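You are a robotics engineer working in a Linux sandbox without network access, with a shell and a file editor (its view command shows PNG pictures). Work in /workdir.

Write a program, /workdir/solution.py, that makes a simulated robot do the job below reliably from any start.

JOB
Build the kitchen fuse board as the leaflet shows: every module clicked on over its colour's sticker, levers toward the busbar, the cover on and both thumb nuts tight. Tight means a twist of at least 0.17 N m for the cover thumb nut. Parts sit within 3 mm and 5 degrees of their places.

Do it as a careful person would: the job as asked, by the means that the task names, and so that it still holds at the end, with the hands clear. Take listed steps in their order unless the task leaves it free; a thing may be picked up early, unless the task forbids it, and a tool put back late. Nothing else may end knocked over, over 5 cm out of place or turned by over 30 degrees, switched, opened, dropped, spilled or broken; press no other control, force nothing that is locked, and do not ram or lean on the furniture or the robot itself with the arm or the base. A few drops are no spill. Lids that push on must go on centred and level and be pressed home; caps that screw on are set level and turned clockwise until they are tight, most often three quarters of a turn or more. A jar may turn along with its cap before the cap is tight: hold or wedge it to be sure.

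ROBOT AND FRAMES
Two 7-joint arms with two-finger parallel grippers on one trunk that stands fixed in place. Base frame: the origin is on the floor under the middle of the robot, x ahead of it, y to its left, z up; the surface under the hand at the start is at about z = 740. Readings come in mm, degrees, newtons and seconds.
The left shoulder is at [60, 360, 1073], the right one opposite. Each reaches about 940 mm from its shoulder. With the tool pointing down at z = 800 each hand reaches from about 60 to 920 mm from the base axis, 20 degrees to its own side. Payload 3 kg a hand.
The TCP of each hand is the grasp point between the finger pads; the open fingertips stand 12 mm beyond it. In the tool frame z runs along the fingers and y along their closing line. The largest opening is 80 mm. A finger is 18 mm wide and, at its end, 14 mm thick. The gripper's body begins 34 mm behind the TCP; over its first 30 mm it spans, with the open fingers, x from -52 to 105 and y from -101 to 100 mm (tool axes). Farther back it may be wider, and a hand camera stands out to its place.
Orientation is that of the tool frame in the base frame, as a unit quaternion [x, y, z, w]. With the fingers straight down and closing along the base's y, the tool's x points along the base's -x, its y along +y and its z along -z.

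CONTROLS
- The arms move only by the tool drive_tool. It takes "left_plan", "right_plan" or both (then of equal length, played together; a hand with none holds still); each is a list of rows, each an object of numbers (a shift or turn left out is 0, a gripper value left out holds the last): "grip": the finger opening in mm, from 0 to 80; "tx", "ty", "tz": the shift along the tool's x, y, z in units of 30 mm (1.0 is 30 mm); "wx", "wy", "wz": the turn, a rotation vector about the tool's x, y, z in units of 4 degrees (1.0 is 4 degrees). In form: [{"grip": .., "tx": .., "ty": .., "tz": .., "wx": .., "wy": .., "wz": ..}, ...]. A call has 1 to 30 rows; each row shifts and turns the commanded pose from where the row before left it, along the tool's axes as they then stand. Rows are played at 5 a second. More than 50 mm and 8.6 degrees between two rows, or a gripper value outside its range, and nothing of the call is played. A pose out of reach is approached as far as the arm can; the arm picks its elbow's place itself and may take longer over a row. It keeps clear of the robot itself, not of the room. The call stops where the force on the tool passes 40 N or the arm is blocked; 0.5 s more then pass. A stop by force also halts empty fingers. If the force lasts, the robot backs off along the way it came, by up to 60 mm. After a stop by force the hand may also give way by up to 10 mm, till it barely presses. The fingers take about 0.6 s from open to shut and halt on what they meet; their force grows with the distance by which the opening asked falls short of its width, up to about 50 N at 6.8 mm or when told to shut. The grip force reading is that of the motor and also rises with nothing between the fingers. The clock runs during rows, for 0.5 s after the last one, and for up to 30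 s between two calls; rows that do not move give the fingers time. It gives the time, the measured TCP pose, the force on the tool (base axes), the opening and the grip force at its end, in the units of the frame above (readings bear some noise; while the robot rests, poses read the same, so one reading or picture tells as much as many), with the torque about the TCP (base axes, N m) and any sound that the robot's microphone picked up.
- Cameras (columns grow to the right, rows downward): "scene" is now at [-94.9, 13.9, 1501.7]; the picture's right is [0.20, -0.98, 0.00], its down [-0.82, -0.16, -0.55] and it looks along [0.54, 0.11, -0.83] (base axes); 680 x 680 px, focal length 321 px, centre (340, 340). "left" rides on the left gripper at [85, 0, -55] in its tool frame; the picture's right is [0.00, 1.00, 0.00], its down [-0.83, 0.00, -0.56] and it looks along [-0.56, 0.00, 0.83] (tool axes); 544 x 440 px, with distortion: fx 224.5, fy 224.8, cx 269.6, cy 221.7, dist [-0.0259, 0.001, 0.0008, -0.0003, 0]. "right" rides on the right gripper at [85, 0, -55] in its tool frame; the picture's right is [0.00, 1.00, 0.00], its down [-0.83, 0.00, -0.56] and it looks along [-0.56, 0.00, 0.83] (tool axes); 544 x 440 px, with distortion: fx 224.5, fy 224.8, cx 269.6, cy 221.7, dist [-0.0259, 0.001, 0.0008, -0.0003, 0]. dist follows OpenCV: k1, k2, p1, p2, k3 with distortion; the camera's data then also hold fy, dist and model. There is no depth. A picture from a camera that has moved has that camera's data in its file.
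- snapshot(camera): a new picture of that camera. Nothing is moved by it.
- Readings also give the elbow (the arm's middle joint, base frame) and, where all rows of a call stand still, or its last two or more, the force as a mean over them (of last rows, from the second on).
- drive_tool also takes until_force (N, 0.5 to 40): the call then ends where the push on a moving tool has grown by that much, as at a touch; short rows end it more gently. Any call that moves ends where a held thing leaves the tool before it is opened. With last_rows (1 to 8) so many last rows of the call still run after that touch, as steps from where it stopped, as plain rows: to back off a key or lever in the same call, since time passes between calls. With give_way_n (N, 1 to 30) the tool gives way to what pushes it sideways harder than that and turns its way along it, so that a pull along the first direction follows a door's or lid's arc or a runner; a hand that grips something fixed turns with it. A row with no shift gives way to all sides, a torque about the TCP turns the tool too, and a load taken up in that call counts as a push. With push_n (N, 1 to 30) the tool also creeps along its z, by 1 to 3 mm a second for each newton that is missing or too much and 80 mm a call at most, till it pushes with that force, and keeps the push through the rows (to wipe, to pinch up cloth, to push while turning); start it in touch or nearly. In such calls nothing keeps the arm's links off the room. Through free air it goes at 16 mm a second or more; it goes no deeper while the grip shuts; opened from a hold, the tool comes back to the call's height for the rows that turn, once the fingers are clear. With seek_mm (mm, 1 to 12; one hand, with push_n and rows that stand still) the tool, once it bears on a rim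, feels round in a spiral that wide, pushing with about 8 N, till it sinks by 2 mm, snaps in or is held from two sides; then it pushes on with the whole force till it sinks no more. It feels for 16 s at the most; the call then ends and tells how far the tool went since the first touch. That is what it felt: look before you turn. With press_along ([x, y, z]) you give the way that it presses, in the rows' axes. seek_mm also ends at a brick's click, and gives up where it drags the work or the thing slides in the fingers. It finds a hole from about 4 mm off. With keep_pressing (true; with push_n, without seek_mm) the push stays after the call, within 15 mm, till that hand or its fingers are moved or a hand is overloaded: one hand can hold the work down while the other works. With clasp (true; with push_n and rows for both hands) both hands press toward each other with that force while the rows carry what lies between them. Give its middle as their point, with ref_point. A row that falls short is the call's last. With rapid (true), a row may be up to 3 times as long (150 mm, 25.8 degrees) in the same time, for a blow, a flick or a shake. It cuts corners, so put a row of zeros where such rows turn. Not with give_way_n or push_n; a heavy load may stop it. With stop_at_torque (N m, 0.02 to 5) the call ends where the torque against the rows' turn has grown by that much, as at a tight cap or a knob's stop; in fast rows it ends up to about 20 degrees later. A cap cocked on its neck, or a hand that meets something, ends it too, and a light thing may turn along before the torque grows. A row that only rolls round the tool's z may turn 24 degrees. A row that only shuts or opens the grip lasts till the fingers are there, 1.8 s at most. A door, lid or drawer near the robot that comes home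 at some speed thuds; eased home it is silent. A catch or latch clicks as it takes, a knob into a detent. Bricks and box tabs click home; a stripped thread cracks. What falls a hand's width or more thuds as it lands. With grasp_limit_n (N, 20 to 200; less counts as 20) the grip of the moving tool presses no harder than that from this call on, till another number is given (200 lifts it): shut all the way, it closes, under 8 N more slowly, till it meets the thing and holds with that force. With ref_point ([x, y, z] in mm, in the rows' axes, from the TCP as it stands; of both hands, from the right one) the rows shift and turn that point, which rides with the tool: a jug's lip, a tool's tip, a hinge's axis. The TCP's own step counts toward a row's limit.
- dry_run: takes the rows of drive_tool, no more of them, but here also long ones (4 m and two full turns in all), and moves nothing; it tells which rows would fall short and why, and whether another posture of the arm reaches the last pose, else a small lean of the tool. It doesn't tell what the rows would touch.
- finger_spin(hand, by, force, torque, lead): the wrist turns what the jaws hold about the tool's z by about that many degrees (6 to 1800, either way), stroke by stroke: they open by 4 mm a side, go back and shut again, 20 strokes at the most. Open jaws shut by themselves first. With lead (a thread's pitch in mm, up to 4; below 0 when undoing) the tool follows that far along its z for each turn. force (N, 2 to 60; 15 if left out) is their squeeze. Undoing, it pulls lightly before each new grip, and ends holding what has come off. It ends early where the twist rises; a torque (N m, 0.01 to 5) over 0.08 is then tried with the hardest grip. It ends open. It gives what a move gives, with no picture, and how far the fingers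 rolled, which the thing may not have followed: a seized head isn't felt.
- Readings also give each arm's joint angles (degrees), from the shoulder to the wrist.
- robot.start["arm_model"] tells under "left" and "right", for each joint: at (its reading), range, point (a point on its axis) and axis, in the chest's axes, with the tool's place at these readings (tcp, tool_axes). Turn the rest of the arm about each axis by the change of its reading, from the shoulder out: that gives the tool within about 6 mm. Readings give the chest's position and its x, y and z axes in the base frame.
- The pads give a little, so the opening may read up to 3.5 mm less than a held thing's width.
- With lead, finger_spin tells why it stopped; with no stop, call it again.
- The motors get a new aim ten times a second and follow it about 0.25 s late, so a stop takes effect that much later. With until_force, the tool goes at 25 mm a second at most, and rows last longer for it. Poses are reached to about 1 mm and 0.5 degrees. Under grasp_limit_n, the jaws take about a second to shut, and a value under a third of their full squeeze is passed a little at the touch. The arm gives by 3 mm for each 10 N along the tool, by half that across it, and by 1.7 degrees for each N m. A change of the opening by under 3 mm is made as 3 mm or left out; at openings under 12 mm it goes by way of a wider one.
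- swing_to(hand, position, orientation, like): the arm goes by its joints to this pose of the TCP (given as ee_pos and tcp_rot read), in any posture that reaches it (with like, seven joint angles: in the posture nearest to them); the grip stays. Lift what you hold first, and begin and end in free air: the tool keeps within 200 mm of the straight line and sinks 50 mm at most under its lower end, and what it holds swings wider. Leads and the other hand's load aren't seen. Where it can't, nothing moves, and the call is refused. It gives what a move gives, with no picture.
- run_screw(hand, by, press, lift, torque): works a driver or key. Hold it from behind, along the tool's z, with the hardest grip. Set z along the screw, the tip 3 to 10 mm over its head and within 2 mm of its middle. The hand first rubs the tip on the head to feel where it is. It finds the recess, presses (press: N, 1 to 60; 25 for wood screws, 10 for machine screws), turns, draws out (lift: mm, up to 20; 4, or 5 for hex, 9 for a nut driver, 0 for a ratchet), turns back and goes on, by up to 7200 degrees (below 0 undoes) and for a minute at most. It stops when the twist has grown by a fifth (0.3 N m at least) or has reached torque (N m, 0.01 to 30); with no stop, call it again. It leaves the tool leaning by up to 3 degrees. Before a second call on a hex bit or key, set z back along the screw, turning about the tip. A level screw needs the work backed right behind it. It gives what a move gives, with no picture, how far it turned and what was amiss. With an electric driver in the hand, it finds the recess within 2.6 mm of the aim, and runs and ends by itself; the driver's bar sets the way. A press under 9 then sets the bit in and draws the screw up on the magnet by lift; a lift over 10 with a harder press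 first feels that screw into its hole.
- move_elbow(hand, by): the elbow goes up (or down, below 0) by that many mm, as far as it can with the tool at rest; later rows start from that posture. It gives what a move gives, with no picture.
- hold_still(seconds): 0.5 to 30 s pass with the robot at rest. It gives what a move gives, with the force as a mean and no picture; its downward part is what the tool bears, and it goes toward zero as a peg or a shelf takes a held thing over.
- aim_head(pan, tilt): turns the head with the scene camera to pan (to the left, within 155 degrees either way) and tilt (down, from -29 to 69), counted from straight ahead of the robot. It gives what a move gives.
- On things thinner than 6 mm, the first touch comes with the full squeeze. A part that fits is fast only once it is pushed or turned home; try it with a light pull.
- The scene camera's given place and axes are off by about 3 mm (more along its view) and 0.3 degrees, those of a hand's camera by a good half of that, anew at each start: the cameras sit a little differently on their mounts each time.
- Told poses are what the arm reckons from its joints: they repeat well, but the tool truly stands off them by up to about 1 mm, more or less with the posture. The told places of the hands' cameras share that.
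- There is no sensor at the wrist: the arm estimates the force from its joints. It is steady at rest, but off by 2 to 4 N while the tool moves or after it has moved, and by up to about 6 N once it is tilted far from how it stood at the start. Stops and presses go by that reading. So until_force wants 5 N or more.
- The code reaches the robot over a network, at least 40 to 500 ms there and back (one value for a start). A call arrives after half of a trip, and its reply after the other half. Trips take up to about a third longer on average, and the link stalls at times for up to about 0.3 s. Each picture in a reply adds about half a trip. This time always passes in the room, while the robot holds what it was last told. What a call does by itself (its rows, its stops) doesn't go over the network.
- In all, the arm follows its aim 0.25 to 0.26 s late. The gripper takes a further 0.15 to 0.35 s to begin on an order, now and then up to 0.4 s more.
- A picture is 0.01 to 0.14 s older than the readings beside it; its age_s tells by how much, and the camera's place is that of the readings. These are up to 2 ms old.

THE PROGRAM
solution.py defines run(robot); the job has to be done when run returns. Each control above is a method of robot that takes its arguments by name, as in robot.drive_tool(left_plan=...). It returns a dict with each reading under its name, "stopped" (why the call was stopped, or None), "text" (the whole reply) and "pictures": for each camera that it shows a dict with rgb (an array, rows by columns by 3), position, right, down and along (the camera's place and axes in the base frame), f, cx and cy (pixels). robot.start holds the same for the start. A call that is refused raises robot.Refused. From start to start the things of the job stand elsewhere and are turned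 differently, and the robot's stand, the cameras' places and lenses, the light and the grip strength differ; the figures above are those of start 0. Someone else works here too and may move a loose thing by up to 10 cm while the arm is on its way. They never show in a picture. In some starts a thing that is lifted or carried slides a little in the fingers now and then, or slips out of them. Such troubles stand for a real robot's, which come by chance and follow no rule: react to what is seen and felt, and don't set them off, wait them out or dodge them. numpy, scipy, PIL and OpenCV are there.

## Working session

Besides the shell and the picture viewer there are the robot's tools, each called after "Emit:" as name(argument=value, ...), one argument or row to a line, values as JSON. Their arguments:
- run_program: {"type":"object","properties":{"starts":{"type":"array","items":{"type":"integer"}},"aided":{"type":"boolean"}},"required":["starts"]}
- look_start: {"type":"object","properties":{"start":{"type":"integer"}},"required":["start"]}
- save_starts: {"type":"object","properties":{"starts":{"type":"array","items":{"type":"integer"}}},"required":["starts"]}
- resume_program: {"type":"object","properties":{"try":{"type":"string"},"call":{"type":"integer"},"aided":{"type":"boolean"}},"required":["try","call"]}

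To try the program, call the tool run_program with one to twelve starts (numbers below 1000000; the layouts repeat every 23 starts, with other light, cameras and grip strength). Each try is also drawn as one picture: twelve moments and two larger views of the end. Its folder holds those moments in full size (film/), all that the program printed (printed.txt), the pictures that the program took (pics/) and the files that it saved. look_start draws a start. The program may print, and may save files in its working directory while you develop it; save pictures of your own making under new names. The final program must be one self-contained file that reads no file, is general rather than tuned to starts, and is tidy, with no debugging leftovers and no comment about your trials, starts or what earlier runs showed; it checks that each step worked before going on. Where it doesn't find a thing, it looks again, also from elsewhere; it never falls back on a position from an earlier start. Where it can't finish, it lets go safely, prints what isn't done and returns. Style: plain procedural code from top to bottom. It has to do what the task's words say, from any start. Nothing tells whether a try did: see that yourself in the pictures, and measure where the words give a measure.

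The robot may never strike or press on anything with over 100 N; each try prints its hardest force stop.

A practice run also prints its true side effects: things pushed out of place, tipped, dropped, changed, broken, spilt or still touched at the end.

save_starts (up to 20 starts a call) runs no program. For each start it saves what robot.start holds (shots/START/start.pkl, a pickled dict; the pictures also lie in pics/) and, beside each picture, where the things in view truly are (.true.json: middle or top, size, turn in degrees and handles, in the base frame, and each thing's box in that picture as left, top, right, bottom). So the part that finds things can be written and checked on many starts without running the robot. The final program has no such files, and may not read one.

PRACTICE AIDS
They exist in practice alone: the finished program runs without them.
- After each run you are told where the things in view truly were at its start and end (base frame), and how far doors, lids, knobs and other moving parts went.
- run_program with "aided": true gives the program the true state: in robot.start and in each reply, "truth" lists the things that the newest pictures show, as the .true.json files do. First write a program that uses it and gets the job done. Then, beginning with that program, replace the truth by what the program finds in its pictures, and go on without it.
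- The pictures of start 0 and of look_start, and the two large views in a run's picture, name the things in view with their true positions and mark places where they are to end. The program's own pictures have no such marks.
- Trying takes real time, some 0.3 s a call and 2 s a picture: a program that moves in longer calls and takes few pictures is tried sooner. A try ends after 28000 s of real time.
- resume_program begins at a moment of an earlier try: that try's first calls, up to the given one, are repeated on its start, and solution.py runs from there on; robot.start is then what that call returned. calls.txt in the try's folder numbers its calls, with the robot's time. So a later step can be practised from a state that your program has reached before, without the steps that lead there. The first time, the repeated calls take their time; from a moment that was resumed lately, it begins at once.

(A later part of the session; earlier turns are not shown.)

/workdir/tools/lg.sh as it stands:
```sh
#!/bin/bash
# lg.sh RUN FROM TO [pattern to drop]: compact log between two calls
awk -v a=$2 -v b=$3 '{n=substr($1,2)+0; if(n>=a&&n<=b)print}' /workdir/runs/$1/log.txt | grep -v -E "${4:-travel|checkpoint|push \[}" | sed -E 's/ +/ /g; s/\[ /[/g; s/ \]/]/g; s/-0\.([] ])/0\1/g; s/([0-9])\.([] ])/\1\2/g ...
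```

Emit:
run_program(
  starts=[47,48,49,50,51,52,53,54,55,56,57,58],
)

```text
start 47: the program ran to its end; ended at 1456 s after 1076 calls; force stops 0; side effects: none; picture: runs/026_start47/film.png
truly, at the start (base frame, mm): fuse board case middle [522.0, 87.0, 776.0], turned 172.0 degrees; cable entry grommet middle [346.0, 207.0, 751.0], turned 129.0 degrees; cable entry grommet middle [245.0, 97.0, 751.0], turned -54.0 degrees; cable entry grommet middle [358.0, -27.0, 751.0], turned -125.0 degrees; yellow busbar middle [565.0, 236.0, 753.0], turned -179.0 degrees; fuse board cover middle [557.0, -120.0, 754.0], turned 177.0 degrees; red isolator middle [342.0, -178.0, 758.0], turned 51.0 degrees; yellow safety trip middle [259.0, -140.0, 758.0], turned -8.0 degrees; black hob breaker middle [775.0, -8.0, 777.0], turned 179.0 degrees; purple oven breaker middle [869.0, -95.0, 777.0], turned -179.0 degrees; blue worktop breaker middle [403.0, -70.0, 777.0], turned 180.0 degrees; orange washer breaker middle [741.0, 146.0, 777.0], turned -176.0 degrees; pink fridge breaker middle [759.0, -119.0, 777.0], turned -168.0 degrees; green lighting breaker middle [707.0, 22.0, 777.0], turned -174.0 degrees; blanking module middle [907.0, 209.0, 749.0], turned -16.0 degrees; rail end stop middle [815.0, 110.0, 759.0], turned -151.0 degrees
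truly, at the end (base frame, mm): fuse board case middle [529.0, 91.0, 776.0], turned 175.0 degrees; cable entry grommet middle [522.0, 13.0, 758.0], turned -5.0 degrees; cable entry grommet middle [574.0, 8.0, 758.0], turned 175.0 degrees; cable entry grommet middle [470.0, 18.0, 758.0], turned -6.0 degrees; fuse board cover middle [528.0, 90.0, 784.0], turned 175.0 degrees; red isolator middle [610.0, 83.0, 782.0], turned 175.0 degrees; yellow safety trip middle [574.0, 87.0, 783.0], turned 175.0 degrees; black hob breaker middle [547.0, 89.0, 783.0], turned 174.0 degrees; purple oven breaker middle [529.0, 91.0, 783.0], turned 174.0 degrees; blue worktop breaker middle [511.0, 93.0, 783.0], turned 175.0 degrees; orange washer breaker middle [494.0, 94.0, 783.0], turned 174.0 degrees; pink fridge breaker middle [476.0, 96.0, 783.0], turned 174.0 degrees; green lighting breaker middle [458.0, 98.0, 783.0], turned 175.0 degrees; blanking module middle [440.0, 99.0, 780.0], turned 175.0 degrees; rail end stop middle [633.0, 81.0, 765.0], turned -5.0 degrees; cover thumb nut middle [346.0, 152.0, 748.0], turned -35.0 degrees
1074 nut stuck
Not done: nut, nut

start 48: the program ran to its end; ended at 1967 s after 1381 calls; force stops 0; side effects: none; picture: runs/026_start48/film.png
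truly, at the start (base frame, mm): fuse board case middle [564.0, -25.0, 776.0], turned 180.0 degrees; cable entry grommet middle [279.0, -42.0, 751.0], turned -82.0 degrees; cable entry grommet middle [364.0, -250.0, 751.0], turned 113.0 degrees; cable entry grommet middle [310.0, -78.0, 751.0], turned 97.0 degrees; yellow busbar middle [282.0, 52.0, 753.0], turned 178.0 degrees; fuse board cover middle [579.0, -226.0, 754.0], turned -180.0 degrees; red isolator middle [537.0, 137.0, 758.0], turned 104.0 degrees; yellow safety trip middle [271.0, -288.0, 758.0], turned -115.0 degrees; black hob breaker middle [794.0, -41.0, 777.0], turned 172.0 degrees; purple oven breaker middle [884.0, -88.0, 777.0], turned 180.0 degrees; blue worktop breaker middle [391.0, -175.0, 777.0], turned 160.0 degrees; orange washer breaker middle [694.0, 120.0, 777.0], turned 165.0 degrees; pink fridge breaker middle [848.0, -93.0, 777.0], turned 179.0 degrees; green lighting breaker middle [731.0, 19.0, 777.0], turned -155.0 degrees; blanking module middle [822.0, -243.0, 749.0], turned 175.0 degrees; rail end stop middle [804.0, 41.0, 759.0], turned 166.0 degrees
truly, at the end (base frame, mm): fuse board case middle [563.0, -25.0, 776.0], turned 180.0 degrees; cable entry grommet middle [615.0, -104.0, 758.0], turned -180.0 degrees; cable entry grommet middle [563.0, -104.0, 758.0], turned 0.0 degrees; cable entry grommet middle [511.0, -103.0, 758.0], turned 180.0 degrees; fuse board cover middle [558.0, 67.0, 802.0], turned -106.0 degrees; red isolator middle [644.0, -26.0, 783.0], turned 179.0 degrees; yellow safety trip middle [608.0, -25.0, 783.0], turned 180.0 degrees; black hob breaker middle [581.0, -25.0, 783.0], turned 180.0 degrees; purple oven breaker middle [563.0, -25.0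, 783.0], turned 180.0 degrees; blue worktop breaker middle [545.0, -25.0, 783.0], turned 179.0 degrees; orange washer breaker middle [527.0, -25.0, 783.0], turned 180.0 degrees; pink fridge breaker middle [509.0, -25.0, 783.0], turned -180.0 degrees; green lighting breaker middle [491.0, -25.0, 783.0], turned 180.0 degrees; blanking module middle [473.0, -24.0, 779.0], turned 0.0 degrees; rail end stop middle [667.0, -26.0, 765.0], turned 1.0 degrees; cover thumb nut middle [431.0, 193.0, 748.0], turned -135.0 degrees
survey 26 ['earth bar'] 
survey 55 ['earth bar'] 
64 grommet failed
survey 106  
survey 135  
1074 cover failed
survey 1116 ['cover'] 
survey 1145 ['cover'] 
cover NO PLAN
1145 cover failed
survey 1174 ['cover'] 
survey 1203 ['cover'] 
cover NO PLAN
1203 cover failed
survey 1232 ['cover'] 
survey 1261 ['cover'] 
cover NO PLAN
1261 cover failed
survey 1290 ['cover'] 
survey 1319 ['cover'] 
cover NO PLAN
1319 cover failed
survey 1348 ['cover'] 
survey 1377 ['cover'] 
cover NO PLAN
1377 cover failed
Not done: cover, nut, nut

start 49: the program ran to its end; ended at 2124 s after 1215 calls; force stops 0; side effects: none; picture: runs/026_start49/film.png
truly, at the start (base frame, mm): fuse board case middle [569.0, -14.0, 776.0], turned -178.0 degrees; cable entry grommet middle [519.0, 223.0, 751.0], turned -28.0 degrees; cable entry grommet middle [241.0, -46.0, 751.0], turned -118.0 degrees; cable entry grommet middle [300.0, -34.0, 751.0], turned 13.0 degrees; yellow busbar middle [253.0, 152.0, 753.0], turned 60.0 degrees; fuse board cover middle [570.0, -207.0, 754.0], turned 180.0 degrees; red isolator middle [389.0, -269.0, 758.0], turned 105.0 degrees; yellow safety trip middle [318.0, -110.0, 758.0], turned -158.0 degrees; black hob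 breaker middle [792.0, -31.0, 777.0], turned -173.0 degrees; purple oven breaker middle [754.0, -221.0, 777.0], turned -172.0 degrees; blue worktop breaker middle [408.0, -159.0, 777.0], turned -179.0 degrees; orange washer breaker middle [734.0, 63.0, 777.0], turned -173.0 degrees; pink fridge breaker middle [814.0, -199.0, 777.0], turned 147.0 degrees; green lighting breaker middle [745.0, -74.0, 777.0], turned 175.0 degrees; blanking module middle [812.0, 162.0, 749.0], turned 3.0 degrees; rail end stop middle [871.0, -88.0, 759.0], turned -158.0 degrees
truly, at the end (base frame, mm): fuse board case middle [568.0, -7.0, 776.0], turned -177.0 degrees; cable entry grommet middle [624.0, -83.0, 758.0], turned -177.0 degrees; cable entry grommet middle [572.0, -86.0, 758.0], turned 3.0 degrees; cable entry grommet middle [520.0, -89.0, 758.0], turned -177.0 degrees; fuse board cover middle [567.0, -8.0, 784.0], turned -177.0 degrees; red isolator middle [649.0, -3.0, 784.0], turned -177.0 degrees; yellow safety trip middle [612.0, -5.0, 782.0], turned -177.0 degrees; black hob breaker middle [586.0, -6.0, 782.0], turned -177.0 degrees; purple oven breaker middle [568.0, -7.0, 783.0], turned -177.0 degrees; blue worktop breaker middle [550.0, -8.0, 782.0], turned -177.0 degrees; orange washer breaker middle [532.0, -9.0, 782.0], turned -177.0 degrees; pink fridge breaker middle [515.0, -10.0, 783.0], turned -177.0 degrees; green lighting breaker middle [496.0, -11.0, 782.0], turned -177.0 degrees; blanking module middle [478.0, -13.0, 779.0], turned 3.0 degrees; cover thumb nut middle [462.0, 43.0, 806.0], turned 5.0 degrees; cover thumb nut middle [675.0, -58.0, 806.0], turned 143.0 degrees
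The fuse board is built and both nuts are tight.

start 50: the program ran to its end; ended at 2487 s after 1488 calls; force stops 0; side effects: none; picture: runs/026_start50/film.png
truly, at the start (base frame, mm): fuse board case middle [565.0, 20.0, 776.0], turned -179.0 degrees; cable entry grommet middle [361.0, 225.0, 751.0], turned -156.0 degrees; cable entry grommet middle [429.0, 263.0, 751.0], turned -38.0 degrees; cable entry grommet middle [294.0, -188.0, 751.0], turned 114.0 degrees; yellow busbar middle [234.0, 44.0, 753.0], turned 97.0 degrees; fuse board cover middle [570.0, -157.0, 754.0], turned 180.0 degrees; red isolator middle [303.0, -99.0, 777.0], turned 163.0 degrees; yellow safety trip middle [308.0, 64.0, 758.0], turned 178.0 degrees; black hob breaker middle [791.0, -6.0, 777.0], turned 170.0 degrees; purple oven breaker middle [899.0, -118.0, 777.0], turned 168.0 degrees; blue worktop breaker middle [399.0, -168.0, 777.0], turned 175.0 degrees; orange washer breaker middle [674.0, 181.0, 777.0], turned 160.0 degrees; pink fridge breaker middle [742.0, -141.0, 777.0], turned -162.0 degrees; green lighting breaker middle [745.0, 12.0, 777.0], turned 180.0 degrees; blanking module middle [563.0, 242.0, 749.0], turned 169.0 degrees; rail end stop middle [838.0, -56.0, 759.0], turned -161.0 degrees
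truly, at the end (base frame, mm): fuse board case middle [565.0, 20.0, 776.0], turned -179.0 degrees; cable entry grommet middle [619.0, -58.0, 758.0], turned 1.0 degrees; cable entry grommet middle [567.0, -59.0, 758.0], turned -179.0 degrees; cable entry grommet middle [514.0, -59.0, 758.0], turned 1.0 degrees; fuse board cover middle [564.0, 38.0, 801.0], turned 180.0 degrees; red isolator middle [646.0, 21.0, 783.0], turned -179.0 degrees; yellow safety trip middle [610.0, 21.0, 783.0], turned -179.0 degrees; black hob breaker middle [583.0, 20.0, 783.0], turned -179.0 degrees; purple oven breaker middle [565.0, 20.0, 783.0], turned -179.0 degrees; blue worktop breaker middle [547.0, 20.0, 783.0], turned -179.0 degrees; orange washer breaker middle [529.0, 19.0, 783.0], turned -179.0 degrees; pink fridge breaker middle [511.0, 19.0, 783.0], turned -179.0 degrees; green lighting breaker middle [493.0, 19.0, 783.0], turned -179.0 degrees; blanking module middle [475.0, 18.0, 779.0], turned 1.0 degrees; rail end stop middle [461.0, 18.0, 765.0], turned -179.0 degrees; cover thumb nut middle [464.0, 169.0, 748.0], turned 45.0 degrees
35 grommet failed
survey 79  
246 busbar failed
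survey 288  
447 earth bar failed
survey 491  
780 orange module failed
survey 822  
1181 cover failed
survey 1223 ['cover'] 
survey 1252 ['cover'] 
cover NO PLAN
1252 cover failed
survey 1281 ['cover'] 
survey 1310 ['cover'] 
cover NO PLAN
1310 cover failed
survey 1339 ['cover'] 
survey 1368 ['cover'] 
cover NO PLAN
1368 cover failed
survey 1397 ['cover'] 
survey 1426 ['cover'] 
cover NO PLAN
1426 cover failed
survey 1455 ['cover'] 
survey 1484 ['cover'] 
cover NO PLAN
1484 cover failed
Not done: cover, nut, nut

start 51: the program ran to its end; ended at 1870 s after 1249 calls; force stops 1, the hardest at 40 N; side effects: none; picture: runs/026_start51/film.png
truly, at the start (base frame, mm): fuse board case middle [524.0, 126.0, 776.0], turned 178.0 degrees; cable entry grommet middle [258.0, -16.0, 751.0], turned 63.0 degrees; cable entry grommet middle [537.0, 288.0, 751.0], turned -159.0 degrees; cable entry grommet middle [251.0, 46.0, 751.0], turned -132.0 degrees; yellow busbar middle [360.0, 125.0, 753.0], turned 80.0 degrees; fuse board cover middle [555.0, -67.0, 754.0], turned -178.0 degrees; red isolator middle [306.0, -103.0, 758.0], turned -11.0 degrees; yellow safety trip middle [317.0, 308.0, 758.0], turned -125.0 degrees; black hob breaker middle [747.0, -59.0, 777.0], turned -145.0 degrees; purple oven breaker middle [875.0, -17.0, 777.0], turned 174.0 degrees; blue worktop breaker middle [394.0, -39.0, 777.0], turned 177.0 degrees; orange washer breaker middle [774.0, 156.0, 777.0], turned -166.0 degrees; pink fridge breaker middle [799.0, 43.0, 777.0], turned -144.0 degrees; green lighting breaker middle [716.0, 93.0, 777.0], turned -159.0 degrees; blanking module middle [690.0, 310.0, 749.0], turned 151.0 degrees; rail end stop middle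 [796.0, 291.0, 759.0], turned -166.0 degrees
truly, at the end (base frame, mm): fuse board case middle [516.0, 119.0, 776.0], turned 180.0 degrees; cable entry grommet middle [464.0, 41.0, 758.0], turned 180.0 degrees; cable entry grommet middle [568.0, 41.0, 758.0], turned 0.0 degrees; cable entry grommet middle [516.0, 41.0, 758.0], turned 0.0 degrees; fuse board cover middle [517.0, 119.0, 784.0], turned -180.0 degrees; red isolator middle [597.0, 119.0, 784.0], turned -180.0 degrees; yellow safety trip middle [561.0, 119.0, 783.0], turned -180.0 degrees; black hob breaker middle [534.0, 119.0, 783.0], turned 180.0 degrees; purple oven breaker middle [516.0, 119.0, 783.0], turned -180.0 degrees; blue worktop breaker middle [498.0, 119.0, 782.0], turned -180.0 degrees; orange washer breaker middle [480.0, 119.0, 782.0], turned 180.0 degrees; pink fridge breaker middle [462.0, 119.0, 783.0], turned 180.0 degrees; green lighting breaker middle [445.0, 119.0, 783.0], turned 180.0 degrees; blanking module middle [427.0, 119.0, 779.0], turned 0.0 degrees; cover thumb nut middle [620.0, 63.0, 806.0], turned 101.0 degrees; cover thumb nut middle [412.0, 176.0, 806.0], turned -61.0 degrees
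935 end stop failed
survey 974  
1247 nut stuck
Not done: nut

start 52: the program ran to its end; ended at 2162 s after 1360 calls; force stops 0; side effects: none; picture: runs/026_start52/film.png
truly, at the start (base frame, mm): fuse board case middle [575.0, 23.0, 776.0], turned -178.0 degrees; cable entry grommet middle [354.0, 196.0, 751.0], turned -97.0 degrees; cable entry grommet middle [495.0, 156.0, 751.0], turned -156.0 degrees; cable entry grommet middle [409.0, 3.0, 751.0], turned 8.0 degrees; yellow busbar middle [224.0, -5.0, 753.0], turned -90.0 degrees; fuse board cover middle [563.0, -166.0, 754.0], turned 179.0 degrees; red isolator middle [339.0, -216.0, 758.0], turned 79.0 degrees; yellow safety trip middle [384.0, 114.0, 758.0], turned 102.0 degrees; black hob breaker middle [796.0, -41.0, 777.0], turned 177.0 degrees; purple oven breaker middle [890.0, -15.0, 777.0], turned 179.0 degrees; blue worktop breaker middle [403.0, -120.0, 777.0], turned 180.0 degrees; orange washer breaker middle [743.0, 57.0, 777.0], turned 163.0 degrees; pink fridge breaker middle [774.0, -165.0, 777.0], turned -150.0 degrees; green lighting breaker middle [759.0, -54.0, 777.0], turned 179.0 degrees; blanking module middle [614.0, 255.0, 749.0], turned -170.0 degrees; rail end stop middle [826.0, 190.0, 759.0], turned -147.0 degrees
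truly, at the end (base frame, mm): fuse board case middle [572.0, 20.0, 776.0], turned -178.0 degrees; cable entry grommet middle [576.0, -58.0, 758.0], turned -177.0 degrees; cable entry grommet middle [627.0, -56.0, 758.0], turned 3.0 degrees; cable entry grommet middle [524.0, -60.0, 758.0], turned 3.0 degrees; yellow busbar middle [560.0, 69.0, 757.0], turned -177.0 degrees; fuse board cover middle [579.0, 46.0, 802.0], turned 175.0 degrees; red isolator middle [653.0, 24.0, 783.0], turned -177.0 degrees; yellow safety trip middle [617.0, 22.0, 783.0], turned -177.0 degrees; black hob breaker middle [590.0, 21.0, 783.0], turned -177.0 degrees; purple oven breaker middle [572.0, 20.0, 783.0], turned -177.0 degrees; blue worktop breaker middle [554.0, 19.0, 783.0], turned -177.0 degrees; orange washer breaker middle [536.0, 19.0, 783.0], turned -177.0 degrees; pink fridge breaker middle [518.0, 18.0, 783.0], turned -177.0 degrees; green lighting breaker middle [500.0, 17.0, 783.0], turned -177.0 degrees; blanking module middle [482.0, 16.0, 779.0], turned 3.0 degrees; rail end stop middle [468.0, 16.0, 765.0], turned -177.0 degrees
749 pink module failed
survey 791  
1051 cover failed
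survey 1095 ['cover'] 
survey 1124 ['cover'] 
cover NO PLAN
1124 cover failed
survey 1153 ['cover'] 
survey 1182 ['cover'] 
cover NO PLAN
1182 cover failed
survey 1211 ['cover'] 
survey 1240 ['cover'] 
cover NO PLAN
1240 cover failed
survey 1269 ['cover'] 
survey 1298 ['cover'] 
cover NO PLAN
1298 cover failed
survey 1327 ['cover'] 
survey 1356 ['cover'] 
cover NO PLAN
1356 cover failed
Not done: cover, nut, nut

start 53: the program ran to its end; ended at 2076 s after 1280 calls; force stops 0; side effects: none; picture: runs/026_start53/film.png
truly, at the start (base frame, mm): fuse board case middle [578.0, 76.0, 776.0], turned -111.0 degrees; cable entry grommet middle [557.0, -116.0, 751.0], turned -46.0 degrees; cable entry grommet middle [353.0, -326.0, 751.0], turned 155.0 degrees; cable entry grommet middle [420.0, 117.0, 751.0], turned -5.0 degrees; yellow busbar middle [313.0, 105.0, 753.0], turned -125.0 degrees; fuse board cover middle [567.0, -262.0, 754.0], turned 176.0 degrees; red isolator middle [351.0, -223.0, 777.0], turned 180.0 degrees; yellow safety trip middle [250.0, -156.0, 758.0], turned -94.0 degrees; black hob breaker middle [785.0, -195.0, 777.0], turned -162.0 degrees; purple oven breaker middle [895.0, -189.0, 777.0], turned 178.0 degrees; blue worktop breaker middle [404.0, -248.0, 777.0], turned 175.0 degrees; orange washer breaker middle [732.0, -16.0, 777.0], turned -171.0 degrees; pink fridge breaker middle [786.0, -78.0, 777.0], turned 165.0 degrees; green lighting breaker middle [729.0, -194.0, 777.0], turned 172.0 degrees; blanking module middle [837.0, 69.0, 749.0], turned 103.0 degrees; rail end stop middle [728.0, -98.0, 759.0], turned -179.0 degrees
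truly, at the end (base frame, mm): fuse board case middle [577.0, 75.0, 776.0], turned -111.0 degrees; fuse board cover middle [577.0, 75.0, 784.0], turned -111.0 degrees; red isolator middle [606.0, 151.0, 783.0], turned -111.0 degrees; yellow safety trip middle [593.0, 117.0, 783.0], turned -111.0 degrees; black hob breaker middle [583.0, 92.0, 783.0], turned -111.0 degrees; purple oven breaker middle [577.0, 75.0, 783.0], turned -111.0 degrees; blue worktop breaker middle [570.0, 59.0, 783.0], turned -111.0 degrees; orange washer breaker middle [564.0, 42.0, 783.0], turned -111.0 degrees; pink fridge breaker middle [557.0, 25.0, 783.0], turned -112.0 degrees; green lighting breaker middle [551.0, 8.0, 783.0], turned -111.0 degrees; blanking module middle [544.0, -9.0, 780.0], turned 69.0 degrees; cover thumb nut middle [487.0, -1.0, 806.0], turned 44.0 degrees; cover thumb nut middle [667.0, 152.0, 806.0], turned -140.0 degrees
762 white module failed
survey 804  
842 white module failed
survey 886  
The fuse board is built and both nuts are tight.

start 54: the program ran to its end; ended at 1798 s after 1238 calls; force stops 2, the hardest at 40 N; side effects: none; picture: runs/026_start54/film.png
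truly, at the start (base frame, mm): fuse board case middle [576.0, 35.0, 776.0], turned -177.0 degrees; cable entry grommet middle [391.0, 51.0, 751.0], turned 168.0 degrees; cable entry grommet middle [522.0, 260.0, 751.0], turned 35.0 degrees; cable entry grommet middle [270.0, 23.0, 751.0], turned -19.0 degrees; yellow busbar middle [304.0, 157.0, 753.0], turned 79.0 degrees; fuse board cover middle [574.0, -166.0, 754.0], turned 177.0 degrees; red isolator middle [340.0, -216.0, 758.0], turned 18.0 degrees; yellow safety trip middle [251.0, -159.0, 758.0], turned 9.0 degrees; black hob breaker middle [785.0, -54.0, 777.0], turned 174.0 degrees; purple oven breaker middle [879.0, -84.0, 777.0], turned -179.0 degrees; blue worktop breaker middle [389.0, -17.0, 777.0], turned 149.0 degrees; orange washer breaker middle [767.0, 118.0, 777.0], turned -171.0 degrees; pink fridge breaker middle [827.0, -83.0, 777.0], turned 174.0 degrees; green lighting breaker middle [739.0, -37.0, 777.0], turned 170.0 degrees; blanking module middle [841.0, 162.0, 749.0], turned -2.0 degrees; rail end stop middle [832.0, 55.0, 759.0], turned -165.0 degrees
truly, at the end (base frame, mm): fuse board case middle [575.0, 39.0, 776.0], turned -178.0 degrees; cable entry grommet middle [526.0, -42.0, 758.0], turned 2.0 degrees; cable entry grommet middle [630.0, -38.0, 758.0], turned -177.0 degrees; cable entry grommet middle [578.0, -40.0, 758.0], turned -178.0 degrees; fuse board cover middle [574.0, 38.0, 784.0], turned -178.0 degrees; red isolator middle [656.0, 42.0, 782.0], turned -178.0 degrees; yellow safety trip middle [620.0, 40.0, 783.0], turned -178.0 degrees; black hob breaker middle [593.0, 39.0, 783.0], turned -178.0 degrees; purple oven breaker middle [575.0, 39.0, 783.0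], turned -179.0 degrees; blue worktop breaker middle [558.0, 38.0, 782.0], turned -178.0 degrees; orange washer breaker middle [540.0, 37.0, 782.0], turned -178.0 degrees; pink fridge breaker middle [522.0, 36.0, 782.0], turned -178.0 degrees; green lighting breaker middle [505.0, 36.0, 782.0], turned -178.0 degrees; blanking module middle [485.0, 35.0, 779.0], turned 2.0 degrees; cover thumb nut middle [469.0, 91.0, 806.0], turned 111.0 degrees; cover thumb nut middle [681.0, -14.0, 806.0], turned 126.0 degrees
656 blue module failed
survey 700  
The fuse board is built and both nuts are tight.

start 55: the program ran to its end; ended at 2093 s after 1286 calls; force stops 2, the hardest at 55 N; side effects: none; picture: runs/026_start55/film.png
truly, at the start (base frame, mm): fuse board case middle [584.0, 33.0, 776.0], turned 178.0 degrees; cable entry grommet middle [357.0, -46.0, 751.0], turned 166.0 degrees; cable entry grommet middle [340.0, -231.0, 751.0], turned -54.0 degrees; cable entry grommet middle [470.0, 177.0, 751.0], turned 140.0 degrees; yellow busbar middle [401.0, 220.0, 753.0], turned 85.0 degrees; fuse board cover middle [582.0, -176.0, 754.0], turned 179.0 degrees; red isolator middle [336.0, -124.0, 777.0], turned 173.0 degrees; yellow safety trip middle [239.0, -146.0, 777.0], turned 180.0 degrees; black hob breaker middle [791.0, 72.0, 777.0], turned -171.0 degrees; purple oven breaker middle [901.0, -46.0, 777.0], turned -179.0 degrees; blue worktop breaker middle [398.0, -134.0, 777.0], turned -178.0 degrees; orange washer breaker middle [659.0, 198.0, 777.0], turned 148.0 degrees; pink fridge breaker middle [815.0, -160.0, 777.0], turned 161.0 degrees; green lighting breaker middle [746.0, -111.0, 777.0], turned 165.0 degrees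; blanking module middle [550.0, 224.0, 749.0], turned -65.0 degrees; rail end stop middle [757.0, 154.0, 759.0], turned -163.0 degrees
truly, at the end (base frame, mm): fuse board case middle [576.0, 28.0, 776.0], turned 176.0 degrees; cable entry grommet middle [519.0, -46.0, 758.0], turned -4.0 degrees; cable entry grommet middle [571.0, -50.0, 758.0], turned 176.0 degrees; cable entry grommet middle [623.0, -53.0, 758.0], turned -3.0 degrees; fuse board cover middle [575.0, 28.0, 784.0], turned 176.0 degrees; red isolator middle [657.0, 23.0, 784.0], turned 176.0 degrees; yellow safety trip middle [620.0, 26.0, 782.0], turned 176.0 degrees; black hob breaker middle [593.0, 27.0, 782.0], turned 176.0 degrees; purple oven breaker middle [576.0, 28.0, 783.0], turned 176.0 degrees; blue worktop breaker middle [558.0, 30.0, 782.0], turned 176.0 degrees; orange washer breaker middle [540.0, 31.0, 782.0], turned 176.0 degrees; pink fridge breaker middle [522.0, 32.0, 782.0], turned 176.0 degrees; green lighting breaker middle [505.0, 33.0, 782.0], turned 176.0 degrees; blanking module middle [487.0, 34.0, 779.0], turned -4.0 degrees; cover thumb nut middle [476.0, 91.0, 806.0], turned -121.0 degrees; cover thumb nut middle [676.0, -34.0, 806.0], turned -109.0 degrees
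475 yellow module failed
survey 517  
974 end stop failed
survey 1016  
The fuse board is built and both nuts are tight.

start 56: the program ran to its end; ended at 2913 s after 1982 calls; force stops 0; side effects: none; picture: runs/026_start56/film.png
truly, at the start (base frame, mm): fuse board case middle [579.0, -48.0, 776.0], turned 179.0 degrees; cable entry grommet middle [599.0, 135.0, 751.0], turned -20.0 degrees; cable entry grommet middle [240.0, -284.0, 751.0], turned 147.0 degrees; cable entry grommet middle [487.0, 214.0, 751.0], turned -88.0 degrees; yellow busbar middle [292.0, 167.0, 753.0], turned 109.0 degrees; fuse board cover middle [575.0, -243.0, 754.0], turned 178.0 degrees; red isolator middle [323.0, -98.0, 758.0], turned -44.0 degrees; yellow safety trip middle [357.0, -356.0, 758.0], turned -104.0 degrees; black hob breaker middle [784.0, -133.0, 777.0], turned -168.0 degrees; purple oven breaker middle [882.0, -258.0, 777.0], turned -164.0 degrees; blue worktop breaker middle [386.0, -249.0, 777.0], turned 159.0 degrees; orange washer breaker middle [753.0, -28.0, 777.0], turned -166.0 degrees; pink fridge breaker middle [858.0, -154.0, 777.0], turned -168.0 degrees; green lighting breaker middle [735.0, -142.0, 777.0], turned 177.0 degrees; blanking module middle [800.0, -259.0, 749.0], turned 5.0 degrees; rail end stop middle [834.0, -20.0, 759.0], turned -164.0 degrees
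truly, at the end (base frame, mm): fuse board case middle [555.0, -61.0, 776.0], turned 172.0 degrees; cable entry grommet middle [595.0, -146.0, 758.0], turned 172.0 degrees; cable entry grommet middle [492.0, -132.0, 758.0], turned 172.0 degrees; cable entry grommet middle [544.0, -140.0, 758.0], turned -8.0 degrees; fuse board cover middle [554.0, -62.0, 784.0], turned 172.0 degrees; red isolator middle [635.0, -73.0, 784.0], turned 171.0 degrees; yellow safety trip middle [598.0, -68.0, 782.0], turned 172.0 degrees; black hob breaker middle [572.0, -64.0, 782.0], turned 172.0 degrees; purple oven breaker middle [555.0, -61.0, 783.0], turned 172.0 degrees; blue worktop breaker middle [537.0, -59.0, 783.0], turned 172.0 degrees; orange washer breaker middle [519.0, -56.0, 783.0], turned 171.0 degrees; pink fridge breaker middle [501.0, -54.0, 783.0], turned 171.0 degrees; green lighting breaker middle [483.0, -51.0, 783.0], turned 172.0 degrees; blanking module middle [465.0, -48.0, 779.0], turned -8.0 degrees; cover thumb nut middle [296.0, -7.0, 748.0], turned -119.0 degrees; cover thumb nut middle [649.0, -132.0, 806.0], turned 61.0 degrees
142 grommet failed
survey 194  
1235 nut failed
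survey 1277 ['nut'] 
survey 1306 ['nut'] 
1383 nut failed
survey 1425 ['nut'] 
survey 1454 ['nut'] 
1537 nut failed
survey 1579 ['nut'] 
survey 1608 ['nut'] 
1688 nut failed
survey 1730 ['nut'] 
survey 1759 ['nut'] 
1835 nut failed
survey 1877 ['nut'] 
survey 1906 ['nut'] 
1980 nut failed
Not done: nut, nut

start 57: the program ran to its end; ended at 1565 s after 1158 calls; force stops 0; side effects: none; picture: runs/026_start57/film.png
truly, at the start (base frame, mm): fuse board case middle [591.0, 124.0, 776.0], turned 98.0 degrees; cable entry grommet middle [258.0, -182.0, 751.0], turned -4.0 degrees; cable entry grommet middle [241.0, 80.0, 751.0], turned 86.0 degrees; cable entry grommet middle [296.0, 199.0, 751.0], turned 67.0 degrees; yellow busbar middle [388.0, 46.0, 753.0], turned 78.0 degrees; fuse board cover middle [572.0, -143.0, 754.0], turned -173.0 degrees; red isolator middle [354.0, -123.0, 777.0], turned 176.0 degrees; yellow safety trip middle [271.0, -100.0, 758.0], turned 96.0 degrees; black hob breaker middle [775.0, -152.0, 777.0], turned -148.0 degrees; purple oven breaker middle [911.0, -66.0, 777.0], turned -174.0 degrees; blue worktop breaker middle [403.0, -163.0, 777.0], turned -176.0 degrees; orange washer breaker middle [733.0, 139.0, 777.0], turned -159.0 degrees; pink fridge breaker middle [801.0, -26.0, 777.0], turned -176.0 degrees; green lighting breaker middle [733.0, 8.0, 777.0], turned -179.0 degrees; blanking module middle [787.0, 96.0, 773.0], turned -175.0 degrees; rail end stop middle [858.0, -16.0, 759.0], turned 157.0 degrees
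truly, at the end (base frame, mm): fuse board case middle [591.0, 125.0, 776.0], turned 99.0 degrees; cable entry grommet middle [505.0, 164.0, 758.0], turned 99.0 degrees; cable entry grommet middle [513.0, 112.0, 758.0], turned 99.0 degrees; cable entry grommet middle [521.0, 61.0, 758.0], turned 99.0 degrees; fuse board cover middle [590.0, 125.0, 784.0], turned 99.0 degrees; red isolator middle [603.0, 44.0, 783.0], turned 99.0 degrees; yellow safety trip middle [598.0, 80.0, 783.0], turned 99.0 degrees; black hob breaker middle [594.0, 107.0, 783.0], turned 98.0 degrees; purple oven breaker middle [591.0, 125.0, 783.0], turned 98.0 degrees; blue worktop breaker middle [588.0, 142.0, 783.0], turned 99.0 degrees; orange washer breaker middle [586.0, 160.0, 783.0], turned 99.0 degrees; pink fridge breaker middle [583.0, 178.0, 783.0], turned 98.0 degrees; green lighting breaker middle [580.0, 196.0, 783.0], turned 98.0 degrees; blanking module middle [578.0, 213.0, 779.0], turned -81.0 degrees; cover thumb nut middle [551.0, 13.0, 806.0], turned 20.0 degrees; cover thumb nut middle [631.0, 236.0, 806.0], turned 30.0 degrees
The fuse board is built and both nuts are tight.

start 58: the program ran to its end; ended at 2277 s after 1514 calls; force stops 1, the hardest at 40 N; side effects: none; picture: runs/026_start58/film.png
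truly, at the start (base frame, mm): fuse board case middle [570.0, 35.0, 776.0], turned 180.0 degrees; cable entry grommet middle [405.0, 2.0, 751.0], turned -95.0 degrees; cable entry grommet middle [488.0, 179.0, 751.0], turned 77.0 degrees; cable entry grommet middle [324.0, 5.0, 751.0], turned -149.0 degrees; yellow busbar middle [422.0, 205.0, 753.0], turned -94.0 degrees; fuse board cover middle [569.0, -151.0, 754.0], turned 180.0 degrees; red isolator middle [345.0, -88.0, 777.0], turned 179.0 degrees; yellow safety trip middle [263.0, -80.0, 777.0], turned -165.0 degrees; black hob breaker middle [787.0, 4.0, 777.0], turned -159.0 degrees; purple oven breaker middle [900.0, -90.0, 777.0], turned -158.0 degrees; blue worktop breaker middle [391.0, -176.0, 777.0], turned -177.0 degrees; orange washer breaker middle [692.0, 194.0, 777.0], turned -162.0 degrees; pink fridge breaker middle [811.0, -109.0, 777.0], turned -175.0 degrees; green lighting breaker middle [729.0, -61.0, 777.0], turned -172.0 degrees; blanking module middle [747.0, -174.0, 749.0], turned -175.0 degrees; rail end stop middle [856.0, 130.0, 759.0], turned 168.0 degrees
truly, at the end (base frame, mm): fuse board case middle [538.0, 147.0, 776.0], turned -105.0 degrees; cable entry grommet middle [614.0, 126.0, 758.0], turned 75.0 degrees; cable entry grommet middle [628.0, 177.0, 758.0], turned -105.0 degrees; cable entry grommet middle [601.0, 76.0, 758.0], turned 75.0 degrees; fuse board cover middle [539.0, 146.0, 784.0], turned -105.0 degrees; red isolator middle [559.0, 225.0, 783.0], turned -105.0 degrees; yellow safety trip middle [550.0, 190.0, 782.0], turned -105.0 degrees; black hob breaker middle [543.0, 164.0, 782.0], turned -105.0 degrees; purple oven breaker middle [538.0, 147.0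, 783.0], turned -105.0 degrees; blue worktop breaker middle [534.0, 130.0, 782.0], turned -105.0 degrees; orange washer breaker middle [529.0, 113.0, 783.0], turned -105.0 degrees; pink fridge breaker middle [524.0, 96.0, 784.0], turned -105.0 degrees; green lighting breaker middle [520.0, 79.0, 784.0], turned -105.0 degrees; blanking module middle [516.0, 61.0, 779.0], turned 75.0 degrees; cover thumb nut middle [457.0, 61.0, 810.0], turned 91.0 degrees; cover thumb nut middle [620.0, 232.0, 806.0], turned 21.0 degrees
703 white module failed
survey 745  
1133 nut failed
survey 1175  
1184 nut failed
survey 1226  
1235 nut failed
survey 1279  
1288 nut failed
survey 1330  
1437 nut failed
survey 1481 ['nut'] 
survey 1510 ['nut'] 
nut NO PLAN
1510 nut failed
Not done: nut
```

```bash
cd /workdir
for s in 48 50 52; do n=$(grep -n "===  cover" runs/026_start$s/log.txt | head -1 | sed -E 's/.*\[([0-9]+) [0-9]+s\].*/\1/'); echo "--- $s"; W=200 tools/lg.sh 026_start$s $n $((n+45)) 'checkpoint|push \[|survey:'; done
```

```text
--- 48
[1029] fit case case shift [-0.6 0.2 0] turn [-0.2 0.1 0] sharp 0.53 n 1259 
[1029] fit after end stop shift [-0.3 0 0.1] turn [-0.1 -0.1 -0.2] sharp 0.84 n 29 [0.84]
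[1029] seated [0.3 0 0.1] [0.1 0.1 -0.2]
[1029] === cover [578.7 -226 754.5] left site 1 [0 -51.5 31.5] y-180 p7 > y0 p7 slack 14 worth 24 to [635 185]
[1030] travel left [578.6 -174.5 861.9] [-180 7] lifts 30 30 
[1031] travel left [578.6 -174.5 861.9] [-180 7] lifts 0 30 
[1034] fit seen cover shift [-0.6 -0.4 1.2] turn [-0.1 0.1 0] sharp 0.56 n 506 [0.5, 0.5, 0.5]
[1036] fit seen cover shift [0.3 0 1.2] turn [-0.2 0.1 0] sharp 0.57 n 337 [0.49, 0.49, 0.34]
[1045] gripped 56.5 of 57.0 off [-0.3 -0.6 0]
[1045] travel left [635.3 133.5 801.4] [0 7] lifts 120 60 
[1046] travel left [635.3 133.5 801.4] [0 7] lifts 0 90 
[1049] fit load cover shift [0.1 0 0.6] turn [-0.2 0.2 0.1] sharp 0.46 n 205 [0.46, 0.44, 0.44, 0.46]
[1053] set down at -0.1 over table 19.0 63.4
[1055] === cover [635 185.2 754.1] left site 0 [0 51.5 36] y0 p0 > y180 p0 slack 14 worth 13 SEAT
[1056] travel left [634.9 236.7 866] [0 0] lifts 0 0 
[1059] fit seen cover shift [0.5 0.9 0.2] turn [0.1 -0.1 0.1] sharp 0.54 n 504 [0.48, 0.48, 0.47]
[1061] fit seen cover shift [-0.1 -0.3 0.1] turn [0.1 -0.1 0] sharp 0.54 n 409 [0.47, 0.47, 0.31]
[1069] gripped 56.5 of 57.0 off [0 0.5 0.1]
[1069] travel left [562.2 -77.2 890.9] [180 0] lifts 120 0 
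[1070] travel left [562.2 -77.2 890.9] [180 0] lifts 0 0 
[1071] ! swing_to ['stopped (left hand): the held thing left the tool']
[1072] put back 0.0
--- 50
[1136] fit case case shift [0.2 0.2 -0.5] turn [0.1 0 0.1] sharp 0.55 n 1090 
[1136] fit after end stop shift [0 0 0] turn [0 0 0] sharp 0.00 n 0 [0.0]
[1136] seated [0 0 0] [0 0 0]
[1136] === cover [569.9 -156.5 754.6] left site 2 [112.3 0 26.5] y-90 p0 > y-120 p0 slack 14 worth 23 to [655 232.5]
[1136] travel right [380 -460 1330] [0 0] lifts 30 0 
[1137] travel right [380 -460 1330] [0 0] lifts 0 0 
[1140] travel left [457.6 -156.5 856.9] [-90 0] lifts 0 0 
[1143] fit seen cover shift [-0.4 -1 -0.8] turn [-0.1 0 0] sharp 0.60 n 507 [0.52, 0.52, 0.52]
[1145] fit seen cover shift [-0.3 -0.4 -0.6] turn [-0.2 -0.1 0] sharp 0.55 n 337 [0.46, 0.46, 0.42]
[1153] gripped 25.0 of 25.400000000000006 off [0.1 -0.3 -0.1]
[1153] travel left [557.8 288.7 796.6] [-120 0] lifts 90 120 
[1154] travel left [557.8 288.7 796.6] [-120 0] lifts 0 120 
[1157] fit load cover shift [4.4 -0.4 7.7] turn [0.9 4.8 0.1] sharp 0.41 n 271 [0.36, 0.35, 0.41, 0.25]
[1161] set down at -4.1 over table 15.6 59.5
[1163] === cover [654.8 231.7 754.1] left site 0 [0 51.5 36] y-30 p0 > y1 p0 slack 14 worth 13 SEAT
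[1164] travel left [628.9 187.2 866] [-30 0] lifts 0 0 
[1167] fit seen cover shift [-1 -2.3 -0.4] turn [0.1 0 0] sharp 0.60 n 522 [0.55, 0.55, 0.55]
[1169] fit seen cover shift [0 -0.1 -0.3] turn [0.1 0 0] sharp 0.60 n 430 [0.53, 0.53, 0.5]
[1175] gripped 56.5 of 57.0 off [0.6 -0.1 -0.1]
[1175] travel left [565.2 -30.7 891.1] [1 0] lifts 60 60 
[1176] travel left [565.2 -30.7 891.1] [1 0] lifts 0 60 
[1178] ! ['the held thing left the tool']
[1179] put back 0.0
--- 52
[1005] fit case case shift [-0.4 0.2 -0.5] turn [0 0 0] sharp 0.52 n 899 
[1005] fit after end stop shift [0 0 0] turn [0 0 0] sharp 0.00 n 0 [0.0]
[1005] seated [0 0 0] [0 0 0]
[1005] === cover [562.2 -167.1 754.6] left site 2 [112.3 0 26.5] y-90 p7 > y90 p7 slack 14 worth 25 to [467.5 225]
[1006] travel left [449.9 -166.2 857.1] [-90 7] lifts 30 0 
[1007] travel left [449.9 -166.2 857.1] [-90 7] lifts 0 0 
[1010] fit seen cover shift [-0.2 2.2 -0.1] turn [0 0.1 0.1] sharp 0.58 n 457 [0.52, 0.52, 0.52]
[1012] fit seen cover shift [-0.3 0.3 -0.2] turn [-0.1 0.1 0] sharp 0.62 n 302 [0.53, 0.53, 0.53]
[1018] gripped 25.0 of 25.400000000000006 off [-0.1 -0.5 -0.2]
[1018] travel left [579.8 225.1 796.7] [90 7] lifts 120 90 
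[1019] travel left [579.8 225.1 796.7] [90 7] lifts 0 90 
[1022] fit load cover shift [-0.7 -0.1 1.6] turn [0.8 0 0] sharp 0.56 n 180 [0.56, 0.56, 0.57, 0.47]
[1026] set down at 0.1 over table 13.5 56.7
[1028] === cover [468 225.1 754.1] right site 0 [0 51.5 36] y0 p0 > y-177 p0 slack 14 worth 12 SEAT
[1028] travel left [380 460 1330] [0 0] lifts 0 0 
[1031] travel right [468 276.6 866] [0 0] lifts 0 0 
[1034] fit seen cover shift [0.5 0 0.2] turn [-0.1 0.1 0.3] sharp 0.60 n 505 [0.55, 0.55, 0.49]
[1036] fit seen cover shift [1.2 0.3 1.3] turn [-0.1 0.1 0] sharp 0.59 n 411 [0.52, 0.54, 0.48]
[1046] gripped 56.4 of 57.0 off [-0.2 -0.6 -0.8]
[1046] travel right [574.4 -30.9 891.8] [-177 0] lifts 90 30 
[1047] travel right [574.4 -30.9 891.8] [-177 0] lifts 0 30 
[1048] ! swing_to ['heard: thud', 'stopped (right hand): the held thing left the tool']
[1049] put back 0.0
```

```bash
cd /workdir; for s in 47 51; do n=$(grep -n "===  nut" runs/026_start$s/log.txt | tail -1 | sed -E 's/.*\[([0-9]+) [0-9]+s\].*/\1/'); echo "--- $s"; W=230 tools/lg.sh 026_start$s $n $((n+90)) 'travel|checkpoint|push \[|survey:' | tail -22; done; grep -h -A0 "seated" runs/026_start*/log.txt | wc -l; for s in 49 53 54 55 57; do grep -A1 "fit after nut" runs/026_start$s/log.txt | cut -c1-150 | grep fit; done
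```

```text
--- 47
[987] fit seen nut shift [0.8 -0.9 0] turn [0 0 0] sharp 0.52 n 86 [0.38, 0.38, 0.36]
[989] fit seen nut shift [-0.9 0.1 0.3] turn [0 0 0] sharp 0.39 n 85 [0.31, 0.31, 0.27]
[995] gripped 24.8 of 24.0 off [0.1 0.2 0.1]
[999] fit load nut shift [1 0 -0.5] turn [0 0 0] sharp 0.46 n 70 [0.46, 0.49, 0.47, 0.49]
[999] fit case case shift [-1 -1.2 0.5] turn [0.1 0.5 0.1] sharp 0.64 n 643 
[1006] fit load nut shift [0.6 0 -0.3] turn [0 0 0] sharp 0.48 n 72 [0.48, 0.45, 0.41, 0.46]
[1006] fit case case shift [-0.1 0.2 0.3] turn [0.3 0.5 -0.1] sharp 0.54 n 395 
[1011] ## lowered off [-1 0 14.5] turn [-0.2 -0.1 0.2] F [1.3 -0.7 0.5] op 24.8
[1012] ! {'push_n': 9, 'seek_mm': 3} ['the right tool went since the first touch: [0.2, -0.2, -6.3]', 'it sank and bears again, or is held from two sides']
[1012] ## sought off [-1.3 0 7.8] turn [0.1 -0.1 0.1] F [0.7 -0.3 0] op 24.8
[1012] stroke 199.18918414676693 -40.81081585323305
[1056] ! finger_spin ['fingers rolled: 240.0', 'strokes: 2']
[1056] spun [0.1 -0.3 -2.2] (np.float64(-41.47421032356499), np.float64(0.06660837226081294))
[1060] ! finger_spin ['fingers rolled: 37.0', 'strokes: 4', 'stopped: it turns too hard, or the strokes slip, at about 0.41 N m']
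[1060] spun [-0.4 -0.2 -0.6] (np.float64(-168.52155732542747), np.float64(-0.3535051712799666))
[1064] ! finger_spin ['fingers rolled: 1.0', 'strokes: 1']
[1064] spun [0 0.4 10] (np.float64(-158.57037757260457), np.float64(-0.08518203391418756))
[1068] ! finger_spin ['fingers rolled: 47.0', 'strokes: 4', 'stopped: it turns too hard, or the strokes slip, at about 0.39 N m']
[1068] spun [-5.4 6.6 3.4] (np.float64(-176.45095133374724), np.float64(-0.6762414707982789))
[1071] fit case case shift [-0.2 1.2 0.2] turn [0.2 0 0.2] sharp 0.21 n 679 
[1071] fit after nut shift [-0.5 0.1 0.3] turn [0.4 0.1 0] sharp 0.15 n 62 [0.15]
[1071] seated [0.5 -0.1 0.3] [-0.3 -0.1 0]
--- 51
[1155] seated [-0.5 0.3 1.7] [0.3 0.3 0]
[1155] === nut [276.2 214.9 748.2] right site 0 [0 0 14.5] y0 p0 > y178 p0 slack 14 worth 18 SEAT
[1160] fit seen nut shift [0.5 1 0.1] turn [0 0 0] sharp 0.48 n 86 [0.33, 0.33, 0.34]
[1162] fit seen nut shift [-1.3 0.1 0.5] turn [0 0 0] sharp 0.42 n 86 [0.31, 0.32, 0.27]
[1169] gripped 24.3 of 24.0 off [0.3 -0.2 0]
[1173] fit load nut shift [-0.1 0.1 -0.1] turn [0 0 0] sharp 0.38 n 67 [0.38, 0.31, 0.33, 0.38]
[1173] fit case case shift [-0.1 0.8 0] turn [-0.6 -0.1 0] sharp 0.56 n 644 
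[1180] fit load nut shift [0.2 0.1 -0.1] turn [0 0 0] sharp 0.36 n 67 [0.36, 0.32, 0.23, 0.36]
[1180] fit case case shift [-0.5 -0.1 -0.8] turn [-0.2 0.1 -0.1] sharp 0.45 n 460 
[1185] ## lowered off [-0.9 0.1 7.7] turn [0 0 0.2] F [-2.5 -0.1 0.1] op 24.1
[1185] stroke 221.34645295913919 -18.653547040860815
[1229] ! finger_spin ['fingers rolled: 240.0', 'strokes: 2']
[1229] spun [-0.3 0.1 -0.8] (np.float64(-18.75531988456469), np.float64(0.24470130668726317))
[1233] ! finger_spin ['fingers rolled: 18.0', 'strokes: 4', 'stopped: it turns too hard, or the strokes slip, at about 0.53 N m']
[1233] spun [-0.2 0.1 0.1] (np.float64(-140.8466936346688), np.float64(0.21597910596933537))
[1237] ! finger_spin ['fingers rolled: 21.0', 'strokes: 2']
[1237] spun [-0.1 0.1 10.2] (np.float64(-158.2118254191764), np.float64(-0.3375706741935574))
[1241] ! finger_spin ['fingers rolled: 36.0', 'strokes: 3', 'stopped: it turns too hard, or the strokes slip, at about 0.27 N m']
[1241] spun [12.6 -7.3 3.6] (np.float64(178.73966969509652), np.float64(1.1457387840744844))
[1244] fit case case shift [-1.4 0.6 0] turn [0.1 0.1 -0.3] sharp 0.14 n 707 
[1244] fit after nut shift [-0.2 -0.7 1] turn [1.4 -0.3 0] sharp 0.15 n 86 [0.15]
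[1244] seated [0.1 0.5 1] [-1.4 0.2 0]
459
[1122 1826s]   fit after nut shift [0.1 0.5 0.6] turn [-0.2  0.6  0. ] sharp 0.13 n 62 [0.13]
[1124 1828s]   fit after nut shift [0.7 0.3 0.8] turn [-0.3 -0.  -0. ] sharp 0.19 n 62 [0.19]
[1213 2118s]   fit after nut shift [-1.   0.3  2.5] turn [ 0.3 -0.3  0. ] sharp 0.57 n 62 [0.57]
[1194 1847s]   fit after nut shift [-0.8 -1.2  2.6] turn [ 0.3 -1.2 -0. ] sharp 0.57 n 62 [0.57]
[1278 2071s]   fit after nut shift [-1.7 -0.6  2.8] turn [ 0.6 -0.9  0. ] sharp 0.51 n 84 [0.51]
[1139 1502s]   fit after nut shift [-0.5 -0.6  2.4] turn [ 0.3 -0.7 -0. ] sharp 0.49 n 84 [0.49]
[1236 1794s]   fit after nut shift [-1.3 -0.   2.8] turn [ 0.6 -0.4  0. ] sharp 0.48 n 83 [0.48]
[1194 1840s]   fit after nut shift [-0.8 -0.3  1.9] turn [-0.7 -0.9  0. ] sharp 0.32 n 84 [0.32]
[1284 2088s]   fit after nut shift [-1.3 -1.2  2.6] turn [-0.1 -0.7 -0. ] sharp 0.53 n 84 [0.53]
[1049 1322s]   fit after nut shift [-0.4 -0.5  0.3] turn [-0.1  0.7  0. ] sharp 0.47 n 85 [0.47]
[1156 1561s]   fit after nut shift [-0.4 -0.4  1.4] turn [-0.1 -1.  -0. ] sharp 0.48 n 83 [0.48]
```

```bash
cd /workdir; for s in 56; do n=$(grep -n "===  nut" runs/026_start$s/log.txt | head -1 | sed -E 's/.*\[([0-9]+) [0-9]+s\].*/\1/'); echo "--- $s"; W=230 tools/lg.sh 026_start$s $n $((n+130)) 'travel|checkpoint|push \[' | head -70; done
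```

```text
--- 56
[1128] fit case case shift [0.3 0 -0.3] turn [-0.1 0 -0.1] sharp 0.62 n 694 
[1128] fit after cover shift [-0.6 -0.3 0.3] turn [0.3 0.1 0.2] sharp 0.64 n 331 [0.64, 0.54, 0.24]
[1128] seated [0.6 0.2 0.3] [-0.3 -0.1 0.2]
[1128] === nut [287.3 -254 748.4] left site 0 [0 0 14.5] y-30 p0 > y148 p0 slack 14 worth 17 SEAT
[1134] fit seen nut shift [0.2 0 -0.1] turn [0 0 0] sharp 0.52 n 84 [0.36, 0.36, 0.37]
[1136] fit seen nut shift [-0.2 0 0.7] turn [0 0 0] sharp 0.40 n 83 [0.31, 0.31, 0.28]
[1143] gripped 25.2 of 24.0 off [-0.3 -0.2 0.1]
[1147] fit load nut shift [0.1 0 0.2] turn [0 0 0] sharp 0.47 n 70 [0.47, 0.4, 0.36, 0.47]
[1147] fit case case shift [-0.6 -1 -0.4] turn [0.1 -0.1 0.1] sharp 0.64 n 842 
[1154] fit load nut shift [0 0 0] turn [0 0 0] sharp 0.43 n 70 [0.43, 0.33, 0.39, 0.42]
[1154] fit case case shift [-0.2 0.1 -0.5] turn [0.1 -0.3 0] sharp 0.62 n 541 
[1159] ## lowered off [-0.3 0.3 6.9] turn [0.2 0.3 0] F [-2.4 1.9 -1.8] op 25.2
[1159] stroke 37.948286683119505 -202.0517133168805
[1203] ! finger_spin ['heard: pop', 'fingers rolled: 240.0', 'strokes: 2', 'stopped: the grip shut on nothing']
[1203] spun [0.7 0.6 17.4] (np.float64(-141.93432225035383), np.float64(-0.06341711301841112))
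[1207] ! finger_spin ['fingers rolled: 0.0', 'strokes: 0', 'stopped: the jaws are shut, and hold nothing']
[1207] spun [-0.2 -0.1 -0.3] (np.float64(37.558228873764996), np.float64(-0.3622732930661386))
[1211] ! finger_spin ['fingers rolled: 0.0', 'strokes: 0', 'stopped: the jaws are shut, and hold nothing']
[1211] spun [0.3 0 0] (np.float64(38.066171582746556), np.float64(-0.003784204443315195))
[1215] ! finger_spin ['fingers rolled: 0.0', 'strokes: 0', 'stopped: the jaws are shut, and hold nothing']
[1215] spun [0.2 0.2 -0.1] (np.float64(37.55854993166874), np.float64(0.11064175781386563))
[1219] ! finger_spin ['fingers rolled: 0.0', 'strokes: 0', 'stopped: the jaws are shut, and hold nothing']
[1219] spun [-0.1 -0.3 0.2] (np.float64(38.066249893360876), np.float64(-0.14574772652973852))
[1223] ! finger_spin ['fingers rolled: 0.0', 'strokes: 0', 'stopped: the jaws are shut, and hold nothing']
[1223] spun [-0.1 0.2 0.2] (np.float64(38.066249893360876), np.float64(-0.14574772652973852))
[1227] ! finger_spin ['fingers rolled: 0.0', 'strokes: 0', 'stopped: the jaws are shut, and hold nothing']
[1227] spun [-0.3 -0.1 -0.3] (np.float64(38.0665207345792), np.float64(0.29149531704223974))
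[1231] ! finger_spin ['fingers rolled: 0.0', 'strokes: 0', 'stopped: the jaws are shut, and hold nothing']
[1231] spun [0.8 0 0.3] (np.float64(38.066249893360876), np.float64(-0.14574772652973852))
[1231] FAILED
[1233] put back 0.6
```

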